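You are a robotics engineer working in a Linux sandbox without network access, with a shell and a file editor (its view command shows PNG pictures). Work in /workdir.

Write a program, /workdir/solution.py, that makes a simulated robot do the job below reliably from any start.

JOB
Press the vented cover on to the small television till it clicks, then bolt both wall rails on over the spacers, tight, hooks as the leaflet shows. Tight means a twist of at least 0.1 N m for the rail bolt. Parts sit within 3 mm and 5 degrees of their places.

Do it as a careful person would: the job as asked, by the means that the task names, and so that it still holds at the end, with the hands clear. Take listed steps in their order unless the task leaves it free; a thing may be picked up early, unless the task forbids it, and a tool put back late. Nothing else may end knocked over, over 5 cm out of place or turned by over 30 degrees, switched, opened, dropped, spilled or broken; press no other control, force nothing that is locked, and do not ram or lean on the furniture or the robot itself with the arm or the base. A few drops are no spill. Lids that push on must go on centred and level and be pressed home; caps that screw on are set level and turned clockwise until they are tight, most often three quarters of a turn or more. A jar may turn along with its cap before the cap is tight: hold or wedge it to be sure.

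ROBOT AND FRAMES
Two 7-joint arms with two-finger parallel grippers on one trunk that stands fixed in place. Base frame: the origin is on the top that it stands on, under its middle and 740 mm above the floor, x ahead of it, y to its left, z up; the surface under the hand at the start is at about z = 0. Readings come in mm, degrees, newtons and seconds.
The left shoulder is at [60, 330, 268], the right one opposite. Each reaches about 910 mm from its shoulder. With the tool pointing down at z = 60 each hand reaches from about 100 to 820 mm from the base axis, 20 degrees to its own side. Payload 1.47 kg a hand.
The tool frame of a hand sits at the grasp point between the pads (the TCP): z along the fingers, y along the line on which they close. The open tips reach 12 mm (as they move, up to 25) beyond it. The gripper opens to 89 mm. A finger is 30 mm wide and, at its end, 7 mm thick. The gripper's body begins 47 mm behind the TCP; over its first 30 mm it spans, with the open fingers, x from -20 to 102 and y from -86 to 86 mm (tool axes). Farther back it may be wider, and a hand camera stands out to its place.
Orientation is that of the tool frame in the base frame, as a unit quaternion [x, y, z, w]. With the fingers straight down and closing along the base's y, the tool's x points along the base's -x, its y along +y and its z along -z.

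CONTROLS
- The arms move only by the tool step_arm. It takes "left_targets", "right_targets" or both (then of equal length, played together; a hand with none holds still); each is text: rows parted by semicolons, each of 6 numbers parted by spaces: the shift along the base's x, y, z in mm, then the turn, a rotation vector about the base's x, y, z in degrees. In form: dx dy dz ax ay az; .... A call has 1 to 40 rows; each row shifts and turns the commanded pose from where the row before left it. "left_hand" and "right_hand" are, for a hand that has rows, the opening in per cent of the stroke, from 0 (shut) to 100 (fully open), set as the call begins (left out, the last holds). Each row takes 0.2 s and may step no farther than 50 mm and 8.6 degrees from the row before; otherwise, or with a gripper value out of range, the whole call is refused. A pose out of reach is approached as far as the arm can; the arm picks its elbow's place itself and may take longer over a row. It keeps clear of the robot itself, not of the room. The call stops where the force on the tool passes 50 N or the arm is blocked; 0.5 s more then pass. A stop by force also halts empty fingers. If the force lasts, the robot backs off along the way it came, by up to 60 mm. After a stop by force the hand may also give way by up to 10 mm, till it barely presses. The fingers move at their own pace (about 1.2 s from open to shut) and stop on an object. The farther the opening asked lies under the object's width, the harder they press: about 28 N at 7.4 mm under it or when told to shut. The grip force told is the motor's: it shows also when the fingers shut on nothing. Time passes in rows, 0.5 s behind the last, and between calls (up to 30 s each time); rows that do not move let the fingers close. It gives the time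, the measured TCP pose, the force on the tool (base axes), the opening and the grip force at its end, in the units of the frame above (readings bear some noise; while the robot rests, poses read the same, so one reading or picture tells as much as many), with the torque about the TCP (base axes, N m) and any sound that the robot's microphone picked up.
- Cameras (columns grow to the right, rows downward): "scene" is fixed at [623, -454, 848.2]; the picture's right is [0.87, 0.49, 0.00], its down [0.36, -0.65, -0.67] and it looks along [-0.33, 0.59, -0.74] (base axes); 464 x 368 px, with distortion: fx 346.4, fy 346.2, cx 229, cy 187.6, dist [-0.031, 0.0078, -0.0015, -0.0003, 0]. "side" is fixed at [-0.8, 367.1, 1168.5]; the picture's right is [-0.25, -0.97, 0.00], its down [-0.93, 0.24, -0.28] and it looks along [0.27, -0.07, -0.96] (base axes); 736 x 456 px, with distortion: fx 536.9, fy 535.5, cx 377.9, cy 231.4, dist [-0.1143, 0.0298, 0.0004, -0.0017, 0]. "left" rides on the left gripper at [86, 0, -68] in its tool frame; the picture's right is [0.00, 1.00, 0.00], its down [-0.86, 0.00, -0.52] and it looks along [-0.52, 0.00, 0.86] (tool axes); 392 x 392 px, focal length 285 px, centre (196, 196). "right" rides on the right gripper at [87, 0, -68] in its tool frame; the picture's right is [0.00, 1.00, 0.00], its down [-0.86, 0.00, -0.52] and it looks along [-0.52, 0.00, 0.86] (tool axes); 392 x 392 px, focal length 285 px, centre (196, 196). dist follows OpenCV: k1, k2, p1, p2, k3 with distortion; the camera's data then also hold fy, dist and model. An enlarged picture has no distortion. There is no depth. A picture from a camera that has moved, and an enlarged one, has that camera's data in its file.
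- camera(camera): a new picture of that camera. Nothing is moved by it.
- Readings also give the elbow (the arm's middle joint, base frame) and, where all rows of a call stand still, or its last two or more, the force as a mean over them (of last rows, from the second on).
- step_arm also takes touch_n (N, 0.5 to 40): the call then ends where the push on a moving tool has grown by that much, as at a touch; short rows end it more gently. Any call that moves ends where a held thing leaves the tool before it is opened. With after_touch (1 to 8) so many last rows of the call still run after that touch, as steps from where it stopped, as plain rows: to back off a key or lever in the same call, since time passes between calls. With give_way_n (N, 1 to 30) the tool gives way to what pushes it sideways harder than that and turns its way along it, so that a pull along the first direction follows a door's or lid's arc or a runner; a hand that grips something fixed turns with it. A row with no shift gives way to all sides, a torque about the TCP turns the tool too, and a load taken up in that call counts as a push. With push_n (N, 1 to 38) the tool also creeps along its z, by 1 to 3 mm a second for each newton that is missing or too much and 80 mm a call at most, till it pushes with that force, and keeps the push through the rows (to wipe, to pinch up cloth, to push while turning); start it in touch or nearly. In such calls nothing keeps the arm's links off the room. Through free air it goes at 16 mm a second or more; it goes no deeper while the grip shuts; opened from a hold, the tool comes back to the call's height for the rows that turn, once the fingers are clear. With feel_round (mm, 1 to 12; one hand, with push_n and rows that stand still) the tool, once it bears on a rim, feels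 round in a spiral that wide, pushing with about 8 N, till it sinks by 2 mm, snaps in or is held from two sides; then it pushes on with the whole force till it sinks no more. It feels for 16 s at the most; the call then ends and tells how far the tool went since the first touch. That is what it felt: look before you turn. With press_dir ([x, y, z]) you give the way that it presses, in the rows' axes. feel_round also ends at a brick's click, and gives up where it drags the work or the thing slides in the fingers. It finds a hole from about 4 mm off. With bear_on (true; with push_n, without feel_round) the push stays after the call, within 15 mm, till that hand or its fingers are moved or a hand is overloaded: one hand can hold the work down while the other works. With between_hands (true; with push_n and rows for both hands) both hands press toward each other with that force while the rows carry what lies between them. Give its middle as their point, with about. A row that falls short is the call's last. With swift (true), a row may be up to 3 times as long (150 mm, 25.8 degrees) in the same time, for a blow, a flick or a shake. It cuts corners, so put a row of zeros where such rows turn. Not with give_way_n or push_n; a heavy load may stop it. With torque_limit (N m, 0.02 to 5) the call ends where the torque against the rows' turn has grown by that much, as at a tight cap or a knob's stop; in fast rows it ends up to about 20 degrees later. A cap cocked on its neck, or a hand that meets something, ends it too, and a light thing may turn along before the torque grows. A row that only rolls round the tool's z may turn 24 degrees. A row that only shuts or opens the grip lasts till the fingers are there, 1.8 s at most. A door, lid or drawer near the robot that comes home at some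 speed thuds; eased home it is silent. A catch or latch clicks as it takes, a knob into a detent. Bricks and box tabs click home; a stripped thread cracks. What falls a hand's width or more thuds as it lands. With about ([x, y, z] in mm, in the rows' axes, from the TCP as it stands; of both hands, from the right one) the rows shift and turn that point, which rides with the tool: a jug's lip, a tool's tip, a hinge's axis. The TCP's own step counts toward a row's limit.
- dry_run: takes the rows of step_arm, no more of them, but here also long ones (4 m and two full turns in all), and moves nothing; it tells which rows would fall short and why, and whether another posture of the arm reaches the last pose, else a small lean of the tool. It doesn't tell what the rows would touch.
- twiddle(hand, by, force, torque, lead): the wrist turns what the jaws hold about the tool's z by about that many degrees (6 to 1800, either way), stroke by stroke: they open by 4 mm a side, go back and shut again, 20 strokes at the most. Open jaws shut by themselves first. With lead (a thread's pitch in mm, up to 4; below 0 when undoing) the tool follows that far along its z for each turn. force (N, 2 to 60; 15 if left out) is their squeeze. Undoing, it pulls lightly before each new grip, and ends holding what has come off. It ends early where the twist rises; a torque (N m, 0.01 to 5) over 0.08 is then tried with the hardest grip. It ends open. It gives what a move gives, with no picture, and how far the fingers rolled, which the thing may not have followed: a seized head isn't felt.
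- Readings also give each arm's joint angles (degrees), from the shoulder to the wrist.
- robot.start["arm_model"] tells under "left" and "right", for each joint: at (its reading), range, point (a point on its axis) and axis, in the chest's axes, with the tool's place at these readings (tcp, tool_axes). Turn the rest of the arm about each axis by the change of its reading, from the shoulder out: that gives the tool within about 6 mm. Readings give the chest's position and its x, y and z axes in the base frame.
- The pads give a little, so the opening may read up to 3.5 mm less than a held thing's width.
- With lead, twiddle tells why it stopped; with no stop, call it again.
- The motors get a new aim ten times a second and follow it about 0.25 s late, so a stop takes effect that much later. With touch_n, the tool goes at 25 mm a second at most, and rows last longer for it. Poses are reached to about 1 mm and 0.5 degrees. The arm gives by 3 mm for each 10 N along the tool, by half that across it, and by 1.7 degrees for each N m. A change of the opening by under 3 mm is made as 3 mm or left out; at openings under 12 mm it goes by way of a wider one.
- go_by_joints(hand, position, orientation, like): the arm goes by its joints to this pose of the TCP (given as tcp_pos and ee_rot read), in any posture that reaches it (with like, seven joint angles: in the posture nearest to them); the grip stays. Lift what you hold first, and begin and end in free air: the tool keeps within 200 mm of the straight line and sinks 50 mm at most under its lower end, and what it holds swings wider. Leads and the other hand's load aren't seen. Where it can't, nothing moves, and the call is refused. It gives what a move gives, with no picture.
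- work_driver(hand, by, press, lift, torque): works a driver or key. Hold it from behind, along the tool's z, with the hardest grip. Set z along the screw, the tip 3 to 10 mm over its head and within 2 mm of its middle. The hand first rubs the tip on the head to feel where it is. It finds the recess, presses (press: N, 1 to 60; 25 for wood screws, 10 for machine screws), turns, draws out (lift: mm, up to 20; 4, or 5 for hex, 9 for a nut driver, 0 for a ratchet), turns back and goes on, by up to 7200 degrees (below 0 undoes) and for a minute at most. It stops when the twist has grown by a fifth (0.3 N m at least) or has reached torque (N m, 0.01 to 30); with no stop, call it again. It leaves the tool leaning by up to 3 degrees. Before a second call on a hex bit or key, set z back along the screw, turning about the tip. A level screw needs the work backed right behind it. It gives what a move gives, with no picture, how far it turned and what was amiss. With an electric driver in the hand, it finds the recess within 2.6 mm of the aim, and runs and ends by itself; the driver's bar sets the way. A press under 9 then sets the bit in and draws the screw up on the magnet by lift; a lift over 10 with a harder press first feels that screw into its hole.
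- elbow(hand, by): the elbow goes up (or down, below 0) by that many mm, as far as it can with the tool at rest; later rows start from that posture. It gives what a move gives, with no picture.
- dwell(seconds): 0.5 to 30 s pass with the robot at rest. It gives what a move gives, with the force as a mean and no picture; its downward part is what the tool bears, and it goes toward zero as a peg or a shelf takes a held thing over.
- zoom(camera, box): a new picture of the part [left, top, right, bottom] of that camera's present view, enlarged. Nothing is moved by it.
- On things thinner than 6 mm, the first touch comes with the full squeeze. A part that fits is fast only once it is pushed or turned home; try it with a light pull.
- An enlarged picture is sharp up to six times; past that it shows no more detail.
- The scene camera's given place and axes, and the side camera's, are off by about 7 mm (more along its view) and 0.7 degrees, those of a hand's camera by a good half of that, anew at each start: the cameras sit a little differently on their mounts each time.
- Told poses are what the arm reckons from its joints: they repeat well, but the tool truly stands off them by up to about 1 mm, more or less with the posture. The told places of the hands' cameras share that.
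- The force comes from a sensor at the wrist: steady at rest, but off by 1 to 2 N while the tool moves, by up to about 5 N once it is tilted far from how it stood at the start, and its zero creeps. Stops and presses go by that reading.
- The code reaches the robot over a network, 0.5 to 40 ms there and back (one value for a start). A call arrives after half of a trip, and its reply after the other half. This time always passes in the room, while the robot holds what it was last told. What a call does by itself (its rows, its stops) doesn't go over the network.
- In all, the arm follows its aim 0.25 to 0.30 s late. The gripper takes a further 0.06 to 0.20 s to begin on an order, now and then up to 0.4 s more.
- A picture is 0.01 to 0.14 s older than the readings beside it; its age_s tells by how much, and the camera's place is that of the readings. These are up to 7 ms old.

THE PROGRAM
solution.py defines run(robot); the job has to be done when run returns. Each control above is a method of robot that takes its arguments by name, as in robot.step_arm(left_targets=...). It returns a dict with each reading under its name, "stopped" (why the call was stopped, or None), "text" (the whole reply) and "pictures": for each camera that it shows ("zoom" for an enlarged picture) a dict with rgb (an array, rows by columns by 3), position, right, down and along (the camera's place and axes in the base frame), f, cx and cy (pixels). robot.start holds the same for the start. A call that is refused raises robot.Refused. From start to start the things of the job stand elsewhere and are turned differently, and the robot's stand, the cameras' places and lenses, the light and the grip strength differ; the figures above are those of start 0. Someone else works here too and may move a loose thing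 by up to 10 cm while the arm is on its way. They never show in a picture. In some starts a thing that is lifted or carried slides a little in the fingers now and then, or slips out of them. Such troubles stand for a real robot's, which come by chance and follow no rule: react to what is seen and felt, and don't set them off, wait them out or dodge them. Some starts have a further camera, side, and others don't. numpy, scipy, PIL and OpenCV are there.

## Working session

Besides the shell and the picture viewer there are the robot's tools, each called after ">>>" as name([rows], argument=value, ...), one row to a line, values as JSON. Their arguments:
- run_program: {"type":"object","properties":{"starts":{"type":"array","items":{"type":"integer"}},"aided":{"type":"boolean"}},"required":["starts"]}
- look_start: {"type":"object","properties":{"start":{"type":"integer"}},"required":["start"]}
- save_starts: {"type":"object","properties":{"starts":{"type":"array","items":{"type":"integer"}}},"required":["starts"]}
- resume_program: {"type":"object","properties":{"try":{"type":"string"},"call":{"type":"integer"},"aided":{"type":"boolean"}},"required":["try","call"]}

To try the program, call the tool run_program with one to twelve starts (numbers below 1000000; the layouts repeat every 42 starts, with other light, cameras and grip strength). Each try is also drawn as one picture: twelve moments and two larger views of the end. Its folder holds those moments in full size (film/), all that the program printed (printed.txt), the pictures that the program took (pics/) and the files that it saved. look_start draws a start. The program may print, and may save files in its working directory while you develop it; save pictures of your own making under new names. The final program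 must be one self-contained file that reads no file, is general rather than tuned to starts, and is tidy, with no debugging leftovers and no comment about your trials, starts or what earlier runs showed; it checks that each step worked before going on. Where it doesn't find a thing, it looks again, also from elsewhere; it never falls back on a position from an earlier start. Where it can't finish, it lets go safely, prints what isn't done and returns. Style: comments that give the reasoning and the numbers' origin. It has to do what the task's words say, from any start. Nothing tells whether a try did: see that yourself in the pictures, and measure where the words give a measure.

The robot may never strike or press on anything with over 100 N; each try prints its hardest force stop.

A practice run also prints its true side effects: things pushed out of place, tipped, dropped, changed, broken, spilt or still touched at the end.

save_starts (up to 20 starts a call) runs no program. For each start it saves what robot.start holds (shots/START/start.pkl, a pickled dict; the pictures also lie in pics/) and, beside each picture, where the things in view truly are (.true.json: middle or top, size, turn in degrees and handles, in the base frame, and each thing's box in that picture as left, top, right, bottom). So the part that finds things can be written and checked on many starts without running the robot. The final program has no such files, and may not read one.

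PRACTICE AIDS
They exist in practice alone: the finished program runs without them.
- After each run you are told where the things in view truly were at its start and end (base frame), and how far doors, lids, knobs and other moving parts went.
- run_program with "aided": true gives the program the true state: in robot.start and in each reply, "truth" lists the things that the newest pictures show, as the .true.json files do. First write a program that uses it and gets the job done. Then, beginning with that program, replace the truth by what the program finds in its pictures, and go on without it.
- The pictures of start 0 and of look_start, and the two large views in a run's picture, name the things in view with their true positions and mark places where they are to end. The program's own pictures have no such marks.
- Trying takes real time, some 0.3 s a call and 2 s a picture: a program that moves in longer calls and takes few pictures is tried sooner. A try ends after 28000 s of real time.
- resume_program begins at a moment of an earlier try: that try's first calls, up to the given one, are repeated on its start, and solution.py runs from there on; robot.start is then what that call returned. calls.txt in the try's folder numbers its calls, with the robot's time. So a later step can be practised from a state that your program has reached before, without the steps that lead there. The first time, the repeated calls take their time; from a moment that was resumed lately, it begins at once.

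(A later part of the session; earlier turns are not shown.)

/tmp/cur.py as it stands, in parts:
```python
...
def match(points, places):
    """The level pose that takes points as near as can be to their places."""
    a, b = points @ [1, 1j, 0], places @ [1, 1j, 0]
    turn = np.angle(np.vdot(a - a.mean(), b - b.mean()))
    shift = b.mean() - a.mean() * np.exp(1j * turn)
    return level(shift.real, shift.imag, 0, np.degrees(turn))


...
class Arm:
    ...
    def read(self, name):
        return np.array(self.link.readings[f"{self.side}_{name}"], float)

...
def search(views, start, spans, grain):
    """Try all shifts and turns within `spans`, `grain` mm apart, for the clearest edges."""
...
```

>>> run_program(starts=[430,431,432,433])

```text
start 430: the program ran to its end; ended at 1069 s after 904 calls; force stops 0; side effects: none; picture: runs/066_start430/film.png
truly, at the start (base frame, mm): rail spacer middle [463.0, 583.0, 7.0], turned 12.0 degrees; rail spacer middle [401.0, 553.0, 7.0], turned -19.0 degrees; rail spacer middle [454.0, 484.0, 7.0], turned -145.0 degrees; rail spacer middle [336.0, 624.0, 7.0], turned -59.0 degrees; short wall rail middle [359.0, -184.0, 13.0], turned -93.0 degrees; short wall rail middle [290.0, -254.0, 13.0], turned 81.0 degrees; vented cover middle [244.0, 469.0, 19.0], turned -65.0 degrees; rail bolt middle [447.0, -294.0, 13.0], turned 82.0 degrees; rail bolt middle [478.0, -360.0, 13.0], turned 40.0 degrees; rail bolt middle [146.0, -218.0, 13.0], turned 50.0 degrees; rail bolt middle [84.0, -100.0, 13.0], turned -63.0 degrees; electric cross screwdriver middle [555.0, -205.0, 159.0], turned -106.0 degrees; way bar (green end pushed in: it drives in; red: o middle [551.0, -204.0, 108.0], slid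 to 5.0 (shut -5.0, open 5.0); leaflet middle [631.0, 110.0, 133.0], turned -90.0 degrees; electric cross screwdriver shaft middle [556.0, -205.0, 55.0], turned to 0.0 degrees (shut 0.0, open 360.0); cross screwdriver middle [567.0, 467.0, 15.0], turned -74.0 degrees
truly, at the end (base frame, mm): rail spacer middle [300.0, 60.0, 62.0], turned -91.0 degrees; rail spacer middle [299.0, 161.0, 62.0], turned -79.0 degrees; rail spacer middle [399.0, 159.0, 62.0], turned -131.0 degrees; rail spacer middle [399.0, 60.0, 62.0], turned -163.0 degrees; short wall rail middle [349.0, 60.0, 82.0], turned -90.0 degrees; short wall rail middle [349.0, 146.0, 79.0], turned -91.0 degrees; vented cover middle [350.0, 110.0, 56.0], turned -90.0 degrees; rail bolt middle [419.0, 58.0, 75.0], turned 81.0 degrees; rail bolt middle [142.0, -132.0, 13.0], turned -53.0 degrees; coin middle [170.0, 892.0, 209.0], turned -90.0 degrees; coin middle [120.0, 902.0, 209.0], turned -90.0 degrees
truly, parts that move: way bar (green end pushed in: it drives in; red: o slides from -5 (shut) to 5 (open) mm: 5 at the start, 5 to 5 on the way, 5 at the end; electric cross screwdriver shaft turns from 0 (shut) to 360 (open) degrees: 0 at the start, 0 to 0 on the way, 0 at the end
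222 TROUBLE-RAIL OFF [-0.6 -4.9  0. ]
286 TROUBLE-OFF 7.9 [ 1.3  0.1 43.6]
294 TROUBLE-slide check [-2.7 -0.9 37.8]
315 TROUBLE-OFF -9.9 [ 0.9  0.1 44. ]
325 TROUBLE fit_bolt (1,) the bolt is not in its hole
481 TROUBLE fit_bolt (1,) a bolt had first to be moved to a free spot
523 TROUBLE fit_bolt (1,) a bolt had first to be moved to a free spot
567 TROUBLE fit_bolt (1,) a bolt had first to be moved to a free spot
607 TROUBLE fit_bolt (1,) a bolt had first to be moved to a free spot
648 TROUBLE fit_bolt (1,) a bolt had first to be moved to a free spot
688 TROUBLE fit_bolt (1,) a bolt had first to be moved to a free spot
728 TROUBLE fit_bolt (1,) a bolt had first to be moved to a free spot
772 TROUBLE fit_bolt (1,) a bolt had first to be moved to a free spot
815 TROUBLE fit_bolt (1,) a bolt had first to be moved to a free spot
859 TROUBLE fit_bolt (1,) a bolt had first to be moved to a free spot
899 TROUBLE fit_bolt (1,) a bolt had first to be moved to a free spot
Stopped, as a bolt had first to be moved to a free spot. Not done: put in bolt 2, put in bolt 3, put in bolt 4, tighten bolt 1, tighten bolt 2, tighten bolt 3, tighten bolt 4, put the driver back
calls 904 cpu 391

start 431: the program ran to its end; ended at 833 s after 670 calls; force stops 0; side effects: none; picture: runs/066_start431/film.png
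truly, at the start (base frame, mm): rail spacer middle [274.0, 758.0, 7.0], turned -166.0 degrees; rail spacer middle [331.0, 729.0, 7.0], turned -108.0 degrees; rail spacer middle [398.0, 535.0, 7.0], turned -139.0 degrees; rail spacer middle [557.0, 754.0, 7.0], turned -162.0 degrees; short wall rail middle [377.0, -101.0, 13.0], turned -96.0 degrees; short wall rail middle [101.0, -98.0, 13.0], turned 1.0 degrees; vented cover middle [249.0, 555.0, 19.0], turned 177.0 degrees; rail bolt middle [163.0, -250.0, 13.0], turned -150.0 degrees; rail bolt middle [492.0, -345.0, 13.0], turned -51.0 degrees; rail bolt middle [294.0, -157.0, 13.0], turned 68.0 degrees; coin middle [170.0, 992.0, 209.0], turned -90.0 degrees; electric cross screwdriver middle [581.0, -122.0, 159.0], turned -95.0 degrees; job card middle [-20.0, 1032.0, 208.0], turned 0.0 degrees; small television middle [357.0, 210.0, 33.0], turned -90.0 degrees; way bar (green end pushed in: it drives in; red: o middle [576.0, -121.0, 108.0], slid to 5.0 (shut -5.0, open 5.0); leaflet middle [628.0, 192.0, 133.0], turned -91.0 degrees
truly, at the end (base frame, mm): rail spacer middle [301.0, 260.0, 62.0], turned 104.0 degrees; rail spacer middle [401.0, 159.0, 62.0], turned 162.0 degrees; rail spacer middle [400.0, 260.0, 62.0], turned 131.0 degrees; rail spacer middle [300.0, 160.0, 62.0], turned 117.0 degrees; short wall rail middle [351.0, 160.0, 82.0], turned -90.0 degrees; short wall rail middle [351.0, 259.0, 82.0], turned -90.0 degrees; vented cover middle [350.0, 210.0, 56.0], turned -90.0 degrees; rail bolt middle [300.0, 260.0, 62.0], turned 146.0 degrees; rail bolt middle [400.0, 160.0, 62.0], turned -123.0 degrees
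truly, parts that move: way bar (green end pushed in: it drives in; red: o slides from -5 (shut) to 5 (open) mm: 5 at the start, 5 to 5 on the way, 5 at the end; electric cross screwdriver shaft turns from 0 (shut) to 360 (open) degrees: 0 at the start, -7640.3 to 0 on the way, -7640.3 at the end
246 TROUBLE-RAIL OFF [-3.4  4.3  0. ]
295 TROUBLE-OFF -8.9 [-21.8   0.3  42.9]
297 TROUBLE fit_bolt (0,) the right arm was stopped: stopped (right hand): the held thing left the tool; the commanded pose is now the measured one
329 TROUBLE fit_bolt (1,) the hand has no room at the bolt
391 TROUBLE fit_bolt (2,) a bolt had first to be moved to a free spot
411 TROUBLE fit_bolt (2,) the slot for the bolt is not where it was
443 TROUBLE fit_bolt (2,) the slot for the bolt is not where it was
474 TROUBLE fit_bolt (2,) the slot for the bolt is not where it was
581 TROUBLE-OFF -5.2 [ 5.1 -0.  41.4]
587 TROUBLE fit_bolt (3,) a bolt had first to be moved to a free spot
Done: the cover is on and both rails are bolted tight.
calls 670 cpu 75

start 432: the program ran to its end; ended at 1052 s after 957 calls; force stops 0; side effects: none; picture: runs/066_start432/film.png
truly, at the start (base frame, mm): rail spacer middle [461.0, 411.0, 7.0], turned 1.0 degrees; rail spacer middle [448.0, 492.0, 7.0], turned 174.0 degrees; rail spacer middle [288.0, 644.0, 7.0], turned -115.0 degrees; rail spacer middle [412.0, 514.0, 7.0], turned -115.0 degrees; short wall rail middle [322.0, -173.0, 13.0], turned -88.0 degrees; short wall rail middle [300.0, -259.0, 13.0], turned 86.0 degrees; vented cover middle [293.0, 471.0, 19.0], turned -174.0 degrees; rail bolt middle [433.0, -240.0, 13.0], turned 65.0 degrees; rail bolt middle [244.0, -403.0, 13.0], turned 113.0 degrees; rail bolt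 middle [177.0, -26.0, 13.0], turned -148.0 degrees; rail bolt middle [232.0, -353.0, 13.0], turned 116.0 degrees; electric cross screwdriver middle [509.0, -221.0, 159.0], turned -95.0 degrees; small television middle [357.0, 110.0, 33.0], turned -90.0 degrees; way bar (green end pushed in: it drives in; red: o middle [504.0, -220.0, 108.0], slid to 5.0 (shut -5.0, open 5.0); leaflet middle [631.0, 110.0, 133.0], turned -90.0 degrees; cross screwdriver middle [534.0, 494.0, 15.0], turned -83.0 degrees
truly, at the end (base frame, mm): rail spacer middle [300.0, 161.0, 62.0], turned 36.0 degrees; rail spacer middle [300.0, 60.0, 62.0], turned 99.0 degrees; rail spacer middle [401.0, 160.0, 62.0], turned 155.0 degrees; rail spacer middle [400.0, 61.0, 62.0], turned -160.0 degrees; short wall rail middle [352.0, 166.0, 82.0], turned -90.0 degrees; short wall rail middle [351.0, 59.0, 82.0], turned -90.0 degrees; vented cover middle [350.0, 110.0, 56.0], turned -90.0 degrees; rail bolt middle [482.0, -390.0, 13.0], turned -114.0 degrees; rail bolt middle [294.0, 61.0, 74.0], turned 101.0 degrees; rail bolt middle [177.0, -26.0, 13.0], turned -148.0 degrees; rail bolt middle [247.0, -401.0, 4.0], turned 74.0 degrees
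truly, parts that move: way bar (green end pushed in: it drives in; red: o slides from -5 (shut) to 5 (open) mm: 5 at the start, 5 to 5 on the way, 5 at the end; electric cross screwdriver shaft turns from 0 (shut) to 360 (open) degrees: 0 at the start, 0 to 0 on the way, 0 at the end
207 TROUBLE-RAIL OFF [0.8 4.9 0. ]
280 TROUBLE-OFF -8.4 [ 9.7  0.1 44.6]
291 TROUBLE fit_bolt (0,) the bolt is not in its hole
455 TROUBLE fit_bolt (0,) a bolt had first to be moved to a free spot
505 TROUBLE fit_bolt (0,) a bolt had first to be moved to a free spot
551 TROUBLE fit_bolt (0,) a bolt had first to be moved to a free spot
598 TROUBLE fit_bolt (0,) a bolt had first to be moved to a free spot
647 TROUBLE fit_bolt (0,) a bolt had first to be moved to a free spot
693 TROUBLE fit_bolt (0,) a bolt had first to be moved to a free spot
742 TROUBLE fit_bolt (0,) a bolt had first to be moved to a free spot
782 TROUBLE fit_bolt (0,) the bolt slipped out of the fingers
849 TROUBLE fit_bolt (0,) a bolt had first to be moved to a free spot
901 TROUBLE fit_bolt (0,) a bolt had first to be moved to a free spot
953 TROUBLE fit_bolt (0,) a bolt had first to be moved to a free spot
Stopped, as a bolt had first to be moved to a free spot. Not done: put in bolt 1, put in bolt 2, put in bolt 3, put in bolt 4, tighten bolt 1, tighten bolt 2, tighten bolt 3, tighten bolt 4, put the driver back
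calls 957 cpu 421

start 433: the program ran to its end; ended at 1080 s after 1082 calls; force stops 0; side effects: none; picture: runs/066_start433/film.png
truly, at the start (base frame, mm): rail spacer middle [435.0, 286.0, 7.0], turned -32.0 degrees; rail spacer middle [181.0, 79.0, 7.0], turned 59.0 degrees; rail spacer middle [415.0, 94.0, 7.0], turned 151.0 degrees; rail spacer middle [301.0, 88.0, 7.0], turned 1.0 degrees; short wall rail middle [332.0, -477.0, 13.0], turned -89.0 degrees; short wall rail middle [80.0, -507.0, 13.0], turned -167.0 degrees; vented cover middle [280.0, 246.0, 19.0], turned -128.0 degrees; rail bolt middle [427.0, -528.0, 13.0], turned 42.0 degrees; rail bolt middle [478.0, -484.0, 13.0], turned -119.0 degrees; rail bolt middle [481.0, -565.0, 13.0], turned -53.0 degrees; rail bolt middle [469.0, -605.0, 13.0], turned -139.0 degrees; cross screwdriver middle [547.0, 159.0, 15.0], turned -81.0 degrees; electric cross screwdriver middle [555.0, -490.0, 159.0], turned -75.0 degrees; small television middle [357.0, -190.0, 33.0], turned -90.0 degrees; leaflet middle [631.0, -190.0, 133.0], turned -90.0 degrees; way bar (green end pushed in: it drives in; red: o middle [550.0, -492.0, 108.0], slid to 5.0 (shut -5.0, open 5.0)
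truly, at the end (base frame, mm): rail spacer middle [401.0, -240.0, 62.0], turned -122.0 degrees; rail spacer middle [401.0, -140.0, 62.0], turned -46.0 degrees; rail spacer middle [301.0, -241.0, 62.0], turned 75.0 degrees; rail spacer middle [299.0, -139.0, 62.0], turned -30.0 degrees; short wall rail middle [351.0, -145.0, 82.0], turned -90.0 degrees; short wall rail middle [351.0, -240.0, 82.0], turned -90.0 degrees; vented cover middle [350.0, -190.0, 56.0], turned -90.0 degrees; rail bolt middle [438.0, -532.0, 13.0], turned 41.0 degrees; rail bolt middle [478.0, -484.0, 13.0], turned -119.0 degrees; rail bolt middle [392.0, -241.0, 74.0], turned 86.0 degrees; rail bolt middle [300.0, -240.0, 67.0], turned -66.0 degrees; coin middle [170.0, 592.0, 209.0], turned -90.0 degrees
truly, parts that move: way bar (green end pushed in: it drives in; red: o slides from -5 (shut) to 5 (open) mm: 5 at the start, 5 to 5 on the way, 5 at the end; electric cross screwdriver shaft turns from 0 (shut) to 360 (open) degrees: 0 at the start, 0 to 0 on the way, 0 at the end
201 TROUBLE-RAIL OFF [ 2.4 -5.3  0. ]
226 TROUBLE fit_rail (0, 1) the television is not where it was
254 TROUBLE fit_rail (0, 1) the television is not where it was
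281 TROUBLE fit_rail (0, 1) the television is not where it was
308 TROUBLE fit_rail (0, 1) the television is not where it was
335 TROUBLE fit_rail (0, 1) the television is not where it was
362 TROUBLE fit_rail (0, 1) the television is not where it was
389 TROUBLE fit_rail (0, 1) the television is not where it was
416 TROUBLE fit_rail (0, 1) the television is not where it was
443 TROUBLE fit_rail (0, 1) the television is not where it was
528 TROUBLE-OFF 5.7 [-0.6  0.2 43.9]
539 TROUBLE-slide check [-7.7  0.2 44.3]
539 TROUBLE fit_bolt (0,) the bolt has slid along the pads
568 TROUBLE-OFF -4.3 [ 0.4  0.1 43.3]
581 TROUBLE fit_bolt (1,) the bolt is not in its hole
646 TROUBLE fit_bolt (1,) a bolt had first to be moved to a free spot
690 TROUBLE fit_bolt (1,) a bolt had first to be moved to a free spot
734 TROUBLE fit_bolt (1,) a bolt had first to be moved to a free spot
779 TROUBLE fit_bolt (1,) a bolt had first to be moved to a free spot
821 TROUBLE fit_bolt (1,) a bolt had first to be moved to a free spot
866 TROUBLE fit_bolt (1,) a bolt had first to be moved to a free spot
911 TROUBLE fit_bolt (1,) a bolt had first to be moved to a free spot
956 TROUBLE fit_bolt (1,) a bolt had first to be moved to a free spot
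997 TROUBLE fit_bolt (1,) a bolt had first to be moved to a free spot
1038 TROUBLE fit_bolt (1,) a bolt had first to be moved to a free spot
1079 TROUBLE fit_bolt (1,) a bolt had first to be moved to a free spot
Stopped, as a bolt had first to be moved to a free spot. Not done: put in bolt 2, put in bolt 3, put in bolt 4, tighten bolt 1, tighten bolt 2, tighten bolt 3, tighten bolt 4, put the driver back
calls 1082 cpu 196
```

```bash
cd /workdir; awk '$1>=280 && $1<=530' runs/066_start430/notes.txt | cut -c1-170 | grep -v "^[0-9]* *ring" | head -90
```

```text
280 bore 0.0 0.68
280 measure bolt 0.68 [-1.   0.4  0. ]
283 grip bolt right 10.8 [-6.7  3.1 -0.2] 0
284 in hand bolt 0 [-0.6  0.1  0. ] 0.0 0.7
286 in hand bolt 1 [ 0.   0.  -0.1] -0.6 0.77
286 TROUBLE-OFF 7.9 [ 1.3  0.1 43.6]
290 in hand bolt 1 [ 0.  -1.1  5.6] -9.0 0.66
291   slot 1.0 1.0 [ 0.2 -0.5]
293 bolt touch 21.6 [0.4 0.4]
294 in hand bolt 0 [6.2 1.  0. ] 8.2 0.79
294 TROUBLE-slide check [-2.7 -0.9 37.8]
295 bolt felt 7.5
298 mark 0 bolt [0.5 0.4]
302 bore 0.0 0.71
302 measure bolt 0.71 [-0.9  0.4  0. ]
305 bore 0.0 0.66
305 measure bolt 0.66 [-0.2  0.2  0. ]
312 grip bolt right 10.8 [ 9.8 -0.3 -0.6] 0
313 in hand bolt 0 [-0.9  0.1  0. ] 0.0 0.8
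315 in hand bolt 1 [ 0. -0.  0.] -0.1 0.82
315 TROUBLE-OFF -9.9 [ 0.9  0.1 44. ]
318 in hand bolt 1 [ -0.    0.6 -10. ] 8.7 0.7
319   slot 1.0 1.0 [-0.6 -0.1]
322 bolt touch 8.6 [-0.7 -0. ]
325 mark 1 bolt None
325 TROUBLE fit_bolt (1,) the bolt is not in its hole
327 mark 1 bolt None
333 survey right [ 343. -256.  425.] {'cover': 0, 'spacer': 0, 'rail': 0, 'bolt': 2, 'driver': 1, 'bolt block': 1, 'other': 1}
348 fallen bolt 0.34 [399.1  59.7  55.5] 90 0
348 fallen bolt 0.51 [405.3  56.9   4.1] -97 39
348 fallen bolt 0.59 [418.8  56.4  74.8] 79 90
348 fallen bolt 0.31 [400.2 165.6  15.4] 90 0
348 fallen bolt 0.55 [504.3 159.3  17. ] -19 56
348 fallen bolt 0.67 [506.6 182.4  10.6] -178 91
348 fallen bolt 0.33 [485.8 101.8  73.9] 90 0
348 fallen bolt 0.55 [504.7 117.3  14. ] -14 63
348 fallen bolt 0.67 [506.3 117.9   8.6] -177 104
353 survey right [ 342. -257.  425.] {'cover': 0, 'spacer': 0, 'rail': 0, 'bolt': 2, 'driver': 1, 'bolt block': 1, 'other': 1}
358 survey right [382. 218. 436.] {'cover': 0, 'spacer': 0, 'rail': 0, 'bolt': 2, 'driver': 1, 'bolt block': 1, 'other': 1}
363 survey right [ 506. -305.  425.] {'cover': 0, 'spacer': 0, 'rail': 0, 'bolt': 2, 'driver': 1, 'bolt block': 1, 'other': 1}
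371 survey left [359. 601. 426.] {'cover': 0, 'spacer': 0, 'rail': 0, 'bolt': 2, 'driver': 1, 'bolt block': 1, 'other': 1}
376 survey left [407. 352. 437.] {'cover': 0, 'spacer': 0, 'rail': 0, 'bolt': 2, 'driver': 1, 'bolt block': 1, 'other': 1}
391 fallen bolt 0.33 [296.6 146.5  28.8] 90 0
391 fallen bolt 0.36 [346.1 146.7  23.7] 93 91
391 fallen bolt 0.45 [365.  140.1  -5.4] 82 94
391 fallen bolt 0.31 [398.3 155.6  66.4] 90 0
391 fallen bolt 0.48 [379.3 124.   77.7] -97 31
391 fallen bolt 0.34 [453.4 135.1  37. ] 74 116
391 fallen bolt 0.36 [248.  302.3  23.8] 90 0
391 fallen bolt 0.62 [286.3 123.5  70.1] 145 36
391 fallen bolt 0.59 [284.4 120.8  69. ] 5 116
396 survey left [260.   2. 437.] {'cover': 0, 'spacer': 0, 'rail': 0, 'bolt': 2, 'driver': 1, 'bolt block': 1, 'other': 1}
402 survey left [491. 584. 426.] {'cover': 0, 'spacer': 0, 'rail': 0, 'bolt': 2, 'driver': 1, 'bolt block': 1, 'other': 1}
408 survey left [ 266. -135.  437.] {'cover': 0, 'spacer': 0, 'rail': 0, 'bolt': 2, 'driver': 1, 'bolt block': 1, 'other': 1}
414 survey left [308. 287. 425.] {'cover': 0, 'spacer': 0, 'rail': 0, 'bolt': 2, 'driver': 1, 'bolt block': 1, 'other': 1}
420 survey left [ 383. -276.  437.] {'cover': 0, 'spacer': 0, 'rail': 0, 'bolt': 2, 'driver': 1, 'bolt block': 1, 'other': 1}
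436 fallen bolt 0.34 [399.5  60.7  54.7] 90 0
436 fallen bolt 0.52 [408.8  65.6  35.7] -80 53
436 fallen bolt 0.82 [418.6  57.1  76.3] 78 74
462 bore 0.0 0.63
462 measure bolt 0.63 [-1.5 -1.5  0. ]
465 bore 0.0 0.65
465 measure bolt 0.65 [ 0.4 -0.7  0. ]
472 grip bolt right 10.8 [ 0.   0.3 -0.5] 25
473 in hand bolt 0 [-1.7  0.1 -0. ] 0.0 1.0
475 in hand bolt 1 [ 0.   0.  -0.1] -0.7 0.98
477 in hand bolt 1 [ 0.   0.  -0.1] -0.7 1.0
481 TROUBLE fit_bolt (1,) a bolt had first to be moved to a free spot
506 bore 0.0 0.65
506 measure bolt 0.65 [-0.  -1.3  0. ]
509 bore 0.0 0.65
509 measure bolt 0.65 [-0.1 -0.3  0. ]
514 grip bolt right 10.8 [ 0.1 -0.3 -0.3] 25
515 in hand bolt 0 [-2.5  0.   0. ] 0.0 0.77
517 in hand bolt 1 [ 0.  -0.1 -0.2] -1.6 0.88
519 in hand bolt 1 [ 0.  -0.  -0.2] -1.5 0.98
523 TROUBLE fit_bolt (1,) a bolt had first to be moved to a free spot
```

```bash
cd /workdir && awk '$1>=272 && $1<=295' runs/066_start432/notes.txt | cut -c1-170; echo; awk '$1>=520 && $1<=650' runs/066_start433/notes.txt | cut -c1-170; echo;  awk '$1>=200 && $1<=256' runs/066_start433/notes.txt | cut -c1-170; cat /tmp/m2.py
```

```text
277 grip bolt right 10.9 [ 8.2 -2.7 -1.5] 10
278 in hand bolt 0 [-0.9  0.1 -0. ] 0.0 0.75
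280 in hand bolt 1 [-0.   0.2  0. ] -0.9 0.86
280 TROUBLE-OFF -8.4 [ 9.7  0.1 44.6]
283 in hand bolt 1 [ 0.   0.  -9.3] 3.4 0.79
284   slot 0.8 1.0 [ 0.3 -0.5]
288 bolt touch 9.4 [ 0.7 -0.5]
291   ring 0.45 0.19
291 mark 0 bolt None
291 TROUBLE fit_bolt (0,) the bolt is not in its hole
293   ring 0.47 0.06
293 mark 0 bolt None

521 bore 0.0 0.68
521 measure bolt 0.68 [ 0. -1.  0.]
525 grip bolt right 10.7 [-1.8  5.2 -0.5] 0
526 in hand bolt 0 [0.8 0.2 0. ] 0.0 0.96
528 in hand bolt 1 [-0. -0. -0.] -0.1 0.96
528 TROUBLE-OFF 5.7 [-0.6  0.2 43.9]
531 in hand bolt 1 [0.  0.2 5.9] -2.5 0.71
532   slot 0.78 1.0 [0.2 0. ]
538 bolt touch 22.6 [ 0.4 -1.3]
539 in hand bolt 0 [ 5.8 -0.2  0. ] 0.4 0.95
539 TROUBLE-slide check [-7.7  0.2 44.3]
539 TROUBLE fit_bolt (0,) the bolt has slid along the pads
543 in hand bolt 1 [-0.  0.  0.] 0.0 0.95
544   slot 0.8 1.0 [0.6 0.2]
550 bolt touch 5.1 [ 0.9 -1.3]
553   ring 0.95 2.08
553 mark 0 bolt [ 0.6 -0.5]
557 bore 0.0 0.76
557 measure bolt 0.76 [0.7 0.8 0. ]
560 bore 0.0 0.69
560 measure bolt 0.69 [-0.2  0.3  0. ]
565 grip bolt right 10.7 [-2.4 -3.6  0.1] 0
566 in hand bolt 0 [-0.4  0.1  0. ] 0.0 1.0
568 in hand bolt 1 [-0.  0.  0.] 0.1 0.95
568 TROUBLE-OFF -4.3 [ 0.4  0.1 43.3]
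571 in hand bolt 1 [ 0.  -0.1 -5.2] 1.9 0.8
572   slot 0.89 1.0 [0.3 0.5]
578 bolt touch 9.7 [ 0.8 -1. ]
581   ring 0.42 0.08
581 mark 1 bolt None
581 TROUBLE fit_bolt (1,) the bolt is not in its hole
583   ring 0.45 0.19
583 mark 1 bolt None
589 survey right [ 499. -510.  426.] {'cover': 0, 'spacer': 0, 'rail': 0, 'bolt': 2, 'driver': 1, 'bolt block': 1, 'other': 1}
604 fallen bolt 0.5 [ 381.9 -243.9   88.4] 90 0
604 fallen bolt 0.83 [ 393.  -241.6   74.7] -82 68
604 fallen bolt 0.82 [ 393.4 -241.9   75.4] -83 73
627 bore 0.0 0.93
627 measure bolt 0.93 [-0.6 -0.5  0. ]
630 bore 0.0 0.92
630 measure bolt 0.92 [-0.3  1.   0. ]
637 grip bolt right 10.7 [ 0.6 -0.2 -0.3] 0
638 in hand bolt 0 [0.4 0.2 0. ] 0.0 0.82
640 in hand bolt 1 [ 0. -0. -0.] -0.3 0.75
642 in hand bolt 1 [ 0. -0. -0.] -0.3 0.75
646 TROUBLE fit_bolt (1,) a bolt had first to be moved to a free spot

201   ring 0.9 1.22
201 mark 2 spacer [-0.7  0.3]
201 TROUBLE-RAIL OFF [ 2.4 -5.3  0. ]
207 rail touch 0.3
209 rail error (array([0., 0.]), 0.0)
213 bore 0.0 1.0
213 measure rail 1.0 [-0.4  0.1  0. ]
216 bore 0.0 0.98
216 measure rail 0.98 [ 0.2 -0.1  0. ]
219 grip rail right 34.0 [-0.2 -0.9 -0.6] 20
221 in hand rail 1 [0.  0.1 0.1] -0.0 1.0
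224 in hand rail 1 [0.  0.1 0.1] -0.0 1.0
226   ring 0.0 0.02
226 mark 1 spacer None
226 TROUBLE fit_rail (0, 1) the television is not where it was
236   ring 1.0 1.3
236 mark 0 spacer [-0.3  0.3]
237   ring 1.0 1.28
237 mark 1 spacer [-0.   1.8]
238   slot 0.98 0.25 [ 0.9 -0.9]
238 mark 2 rail None
239   slot 0.96 0.32 [ 0.6 -1.8]
239 mark 3 rail None
239 again 2 [-0.4 -1.1  0. ] -0.0
245   ring 1.0 1.55
245 mark 0 spacer [-0.6  0.7]
246   ring 1.0 1.55
246 mark 1 spacer [-0.4  2.2]
247   slot 0.98 0.25 [ 1.2 -0.7]
247 mark 2 rail None
248   slot 0.98 0.29 [ 0.4 -0.7]
248 mark 3 rail None
248 again 2 [-0.1 -1.5  0. ] 0.0
252 in hand rail 1 [0.  0.1 0.1] -0.0 1.0
254   ring 0.0 0.01
254 mark 1 spacer None
254 TROUBLE fit_rail (0, 1) the television is not where it was
import sys,cv2,numpy as np
sys.path.insert(0,'/workdir')
from rec import load
st,log=load(sys.argv[1]); calls=[int(x) for x in sys.argv[3:]]; cols=int(sys.argv[2]); S=260
ims=[]
for c in calls:
    n,kw,r=log[c-1]
    if n!='zoom': print(c,'not zoom',n); continue
    im=cv2.imdecode(r['pictures']['zoom']['rgb'],1)[...,::-1]
    im=cv2.resize(np.ascontiguousarray(im),(S,S),interpolation=cv2.INTER_AREA); im=(255*(im/255.)**0.7).astype(np.uint8)
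    cv2.putText(im,str(c),(3,15),0,0.5,(0,255,255),1); ims.append(im)
while len(ims)%cols: ims.append(np.zeros_like(ims[0]))
cv2.imwrite('v/a.png',np.vstack([np.hstack(ims[i:i+cols]) for i in range(0,len(ims),cols)]))
```

```bash
cd /workdir && cat > /tmp/t2.py <<'E'
import glob,re,sys
for kind in ('bolt','spacer'):
  n=0
  for f in sorted(glob.glob('runs/0[2-5]*/notes.txt')):
    if re.search('runs/0(42|43|50|66)',f): continue
    L=open(f).read().split('\n')
    for i,l in enumerate(L):
        m=re.match(r'(\d+) in hand %s 1 \[(.*)\] (\S+) (\S+)'%kind,l)
        if m:
            n+=1
            p=[float(x) for x in m.group(2).split()]
            if (abs(p[2])>2.0 or abs(float(m.group(3)))>6) :
                nxt=[re.sub(r'\s+',' ',x)[:60] for x in L[i+1:i+12] if re.search('touch|felt|TROUBLE|peek',x)][:4]
                print(f[5:17],l[:60],'|',' ; '.join(x.split(' ',1)[1] for x in nxt)[:170])
  print(kind,n)
E
python3 /tmp/t2.py; grep -n "def rail_slots" -A8 src/*.py; grep -n "def cover_holes" -A10 src/*.py
```

```text
020_start110 318 in hand bolt 1 [ 6.1  0.1 -4.3] 2.5 0.73 | peek bolt off(tool) [ 5.1 -0.4 -5.5] tilt 2 2.7 yaw  ; peek bolt off(tool) [ 4.3 -0.4 -6.1] tilt 3 0.1 yaw  ; bolt touch 13.4 [ 1. -1.1] ; bolt touch 2 13.5
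025_start127 302 in hand bolt 1 [ 0.  -0.   0.1] -10.3 0.98 | peek bolt off(tool) [ 2.2 -0.1 -1.8] tilt 10 10.3 yaw  ; bolt touch -0.2 [-1.6 1.5] ; peek bolt off(tool) [ 0.7 0. -0. ] tilt 1 0.3 yaw 
025_start129 318 in hand bolt 1 [0.  0.1 6.5] -0.5 0.98 | peek bolt off(tool) [ 1.2 0.2 -1.7] tilt 0 0.4 yaw  ; bolt touch 13.8 [ 0.3 -0. ] ; bolt touch 2 8.4 ; bolt felt 8.4
028_start126 362 in hand bolt 1 [ 0.   0.1 -0.8] -6.6 0.66 | peek bolt off(tool) [ 2. -0.3 -2.7] tilt 0 6.6 yaw  ; peek bolt off(tool) [ 0. -0.5 -0.1] tilt 6 4.2 yaw  ; bolt touch 0.4 [-0.2 -0.2]
028_start132 288 in hand bolt 1 [ 0.   0.7 -0.7] -6.1 0.77 | peek bolt off(tool) [ 1. -0.7 -2. ] tilt 1 6.1 yaw  ; peek bolt off(tool) [ 0.4 0. -0.2] tilt 6 3.3 yaw  ; bolt touch 1.6 [-0.2 -0.1]
030_start188 412 in hand bolt 1 [ 0.  -0.1 -2.3] 2.2 0.68 | peek bolt off(tool) [-0.8 0.4 -0.4] tilt 83 81.3 yaw  ; peek bolt off(tool) [-0.6 0.4 0. ] tilt 2 0.2 yaw  ; TROUBLE fit_bolt (3,) a bolt had first to be moved to a 
031_start197 264 in hand bolt 1 [0.  0.1 6.8] -0.2 0.93 | peek bolt off(tool) [ 0.3 0.1 -0.2] tilt 0 0.3 yaw  ; bolt touch 8.5 [0.5 0.2] ; bolt touch 2 8.7 ; bolt felt 8.5
034_start221 585 in hand bolt 1 [ 0.  -0.3 -2.3] 0.4 0.75 | peek bolt off(tool) [-1.6 0.5 0.5] tilt 82 80.7 yaw  ; peek bolt off(tool) [-1.3 0.2 -0. ] tilt 85 83.5 yaw  ; TROUBLE fit_bolt (3,) a bolt had first to be moved to a 
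051_start340 300 in hand bolt 1 [ 0.   0.  -3.6] 4.6 0.75 | bolt touch 12.1 [-0.5 0.6] ; bolt touch 2 12.1 ; bolt felt -1.7
051_start343 261 in hand bolt 1 [ 0.   0.  -2.1] -0.9 0.93 | bolt touch 0.1 [0.7 0.3]
052_start337 806 in hand bolt 1 [-0.  -0.1 -2.2] 2.3 0.66 | peek bolt off(tool) [-0.4 1. -0.4] tilt 82 81.3 yaw  ; peek bolt off(tool) [-0.7 -0.4 0.2] tilt 2 0.2 yaw  ; TROUBLE fit_bolt (3,) a bolt had first to be moved to a 
053_start350 336 in hand bolt 1 [ 0.   0.1 -2.9] -0.8 0.79 | bolt touch 1.0 [-0.8 0.5]
054_start362 382 in hand bolt 1 [0.  0.1 1.6] 7.7 0.86 | TROUBLE fit_bolt (3,) a bolt had first to be moved to a 
057_start373 293 in hand bolt 1 [0.  0.  2.1] 0.0 0.98 | bolt touch 4.0 [ 0.9 -0.2]
057_start392 273 in hand bolt 1 [-0.   0.1 -2.1] -0.8 0.89 | bolt touch 1.2 [-0.4 0.4]
bolt 1432
021_start119 100 in hand spacer 1 [0.  0.  2.1] 0.0 0.86 | peek spacer off(tool) [-0.2 0.5 0.5] tilt 0 0.2 yaw  ; spacer touch 1.1 ; peek spacer off(tool) [-0.7 1.1 0. ] tilt 0 0.2 yaw 
030_start186 131 in hand spacer 1 [0.  0.1 2.3] 0.2 0.84 | peek spacer off(tool) [-0.2 0. -0.1] tilt 0 0.3 yaw  ; spacer touch 3.2 ; spacer felt 1.5 ; TROUBLE fit_spacer (1,) the spacer does not sit in its w
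034_start220 131 in hand spacer 1 [-0.  -0.1  3.4] -0.1 0.61 | peek spacer off(tool) [1.3 0.4 0. ] tilt 1 0.3 yaw  ; peek spacer off(tool) [1.6 1.2 0.3] tilt 1 0.3 yaw  ; spacer touch 3.8 ; spacer felt 3.2
035_start258 128 in hand spacer 1 [ 0.  -0.1  3.3] -0.3 0.86 | peek spacer off(tool) [-0. 0.7 -0.4] tilt 0 0.2 yaw  ; peek spacer off(tool) [-0.1 0.9 -0.4] tilt 0 0.1 yaw  ; peek spacer off(tool) [-1. -0.7 -0.4] tilt 0 0.3 yaw  ; TRO
spacer 1529
src/p4_bench.py:32:def rail_slots(polarity, z):
src/p4_bench.py-33-    return np.concatenate([oblong(x, half, 3.5, z, polarity, half / 4) for x, half in ((-50, 6), (0, 20), (50, 6))])
src/p4_bench.py-34-
src/p4_bench.py-35-
src/p4_bench.py-36-def cover_holes(polarity):
src/p4_bench.py-37-    return np.concatenate([circle(8.5, boss + 23 * UP, polarity, 24) for boss in BOSSES])
src/p4_bench.py-38-
src/p4_bench.py-39-
src/p4_bench.py-40-def centroid(mask):
src/p4_bench.py:36:def cover_holes(polarity):
src/p4_bench.py-37-    return np.concatenate([circle(8.5, boss + 23 * UP, polarity, 24) for boss in BOSSES])
src/p4_bench.py-38-
src/p4_bench.py-39-
src/p4_bench.py-40-def centroid(mask):
src/p4_bench.py-41-    return np.argwhere(mask).mean(0)[::-1]
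src/p4_bench.py-42-
src/p4_bench.py-43-
src/p4_bench.py-44-def overlap(mask, other):
src/p4_bench.py-45-    return (mask & other).sum() / (mask | other).sum()
src/p4_bench.py-46-
```

```bash
cd /workdir && cat again.py rec.py; ls runs/066_start430 | head; grep -n "def look" -A32 src/p2_arm.py; grep -n "def picture" -A22 src/p2_arm.py
```

```text
"""replays a recorded run through the Job offline: job=again(dir, upto_call[, module])"""
import importlib.util,sys,numpy as np,cv2
from rec import load
class End(BaseException): pass
class Refused(Exception): pass
class Fake:
    Refused=Refused
    def __init__(s,d,upto): s.start,s.log=load(d); s.n=0; s.upto=upto
    def __getattr__(s,name):
        def call(**kw):
            if s.n>=min(s.upto,len(s.log)): raise End()
            n,k,r=s.log[s.n]; s.n+=1
            if n!=name: print('DIVERGED at',s.n,n,name); raise End()
            if isinstance(r,str): raise Refused(r)
            r=dict(r); r['pictures']={c:dict(p,rgb=cv2.imdecode(p['rgb'],1)) for c,p in r.get('pictures',{}).items()}
            return r
        return call
def module(path):
    spec=importlib.util.spec_from_file_location('sol',path); m=importlib.util.module_from_spec(spec); sys.modules['sol']=m; spec.loader.exec_module(m); return m
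def again(d,upto,own=True,stop_on_trouble=False):
    m=module(d+'/solution.py' if own else 'solution.py'); m.peek=lambda a:None
    f=Fake(d,upto); job=m.Job(f)
    def note(*a):
        m.LOG.append((f.n,*a))
        if stop_on_trouble and f.n>=upto and str(a[0]).startswith('TROUBLE'): raise End()
    m.note=note
    try: job.run()
    except End: pass
    return m,job
import pickle,cv2,numpy as np,sys
def load(d):
    start,log=pickle.load(open(d+'/rec.pkl','rb'))
    return start,log
def pic(reply):
    p=dict(reply['pictures']['zoom']); p['rgb']=cv2.imdecode(p['rgb'],1); return p
if __name__=='__main__':
    # rec.py dir cols scale [from to step | list]
    from mont import mont
    st,log=load(sys.argv[1]); ims=[]
    sel=eval(sys.argv[4]) if len(sys.argv)>4 else range(1,len(log)+1)
    for i,(n,kw,r) in enumerate(log,1):
        if n=='zoom' and i in sel:
            im=pic(r)['rgb'][...,::-1].copy(); cv2.putText(im,f"{i} {kw['camera'][0]}",(3,14),0,0.5,(0,255,255),1); ims.append(im)
    print(len(ims)); mont(ims,'v/a.png',int(sys.argv[2]),float(sys.argv[3]))
def shots(log,start=None,S=None,errs=None):
    """yields (call no, side, Shot, readings, raw picture)"""
    rd=dict(start or {})
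    for i,(n,kw,r) in enumerate(log,1):
        if isinstance(r,str): continue
        rd.update(r)
        if n=='zoom':
            d=pic(r);side=kw['camera']
            u,_,vt=np.linalg.svd(np.array([d['right'],d['down'],d['along']]).T@S.CAMERA_AXES.T)
            tool=S.Pose(rd[side+'_tcp_pos'],u@vt)
            cam=tool*S.Pose(S.CAMERA_PLACE,S.CAMERA_AXES)
            if errs: cam=cam*S.nudge(errs[side])
            yield i,side,S.Shot(d['rgb'].astype(np.float32),d['f'],np.array([d['cx'],d['cy']])-.5,tool,cam,rd[side+'_opening']),dict(rd),d
calls.txt
film
film.png
notes.txt
pics
printed.txt
rec.pkl
solution.py
376:    def look(self, target, width):
377-        """An enlarged picture of about `width` mm round a point."""
378-        x, y, depth = self.camera().inverse()(target)
379-        half = int(np.clip(FOCAL * width / depth / 2, 33, PICTURE / 2))     # sharp up to six times
380-        corner = np.clip(np.round(FOCAL * np.array([x, y]) / depth + PICTURE / 2 - half), 0, PICTURE - 2 * half)
381-        return self.picture([*corner, *(corner + 2 * half)])
382-
383-    def panorama(self):
384-        """The whole view at twice the resolution, put together from its quarters."""
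385-        if not self.held and self.opening < 80:
386-            self.set_opening(STROKE)
387-        half = PICTURE // 2
388-        shots = [self.picture([x, y, x + half, y + half]) for y in (0, half) for x in (0, half)]
389-        # Each quarter has an exposure of its own, so match them along their seams.
390-        a, b, c, d = (shot.rgb for shot in shots)
391-        upper = np.hstack([a, b * a[:, -2:].sum() / b[:, :2].sum()])
392-        lower = np.hstack([c, d * c[:, -2:].sum() / d[:, :2].sum()])
393-        return replace(shots[0], rgb=np.vstack([upper, lower * upper[-2:].sum() / lower[:2].sum()]))
394-
395-
396-def viewpoints(target, distance, yaw, pitch):
397-    """Tool places and axes from which the camera looks at a point."""
398-    R = down(yaw, pitch)
399-    return target - R @ CAMERA_PLACE - (R @ CAMERA_AXES[:, 2]) * np.asarray(distance)[..., None], R
400-
401-
368:    def picture(self, box):
369-        data = self.link("zoom", camera=self.side, box=[int(v) for v in box])["pictures"]["zoom"]
370-        # The picture's axes are told to more digits than the tool's quaternion.
371-        u, _, vt = np.linalg.svd(np.array([data["right"], data["down"], data["along"]]).T @ CAMERA_AXES.T)
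372-        tool = Pose(self.read("tcp_pos"), u @ vt)
373-        centre = np.array([data["cx"], data["cy"]]) - 0.5       # told for pixel corners
374-        return Shot(data["rgb"].astype(np.float32), data["f"], centre, tool, self.camera(tool), self.opening)
375-
376-    def look(self, target, width):
377-        """An enlarged picture of about `width` mm round a point."""
378-        x, y, depth = self.camera().inverse()(target)
379-        half = int(np.clip(FOCAL * width / depth / 2, 33, PICTURE / 2))     # sharp up to six times
380-        corner = np.clip(np.round(FOCAL * np.array([x, y]) / depth + PICTURE / 2 - half), 0, PICTURE - 2 * half)
381-        return self.picture([*corner, *(corner + 2 * half)])
382-
383-    def panorama(self):
384-        """The whole view at twice the resolution, put together from its quarters."""
385-        if not self.held and self.opening < 80:
386-            self.set_opening(STROKE)
387-        half = PICTURE // 2
388-        shots = [self.picture([x, y, x + half, y + half]) for y in (0, half) for x in (0, half)]
389-        # Each quarter has an exposure of its own, so match them along their seams.
390-        a, b, c, d = (shot.rgb for shot in shots)
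```

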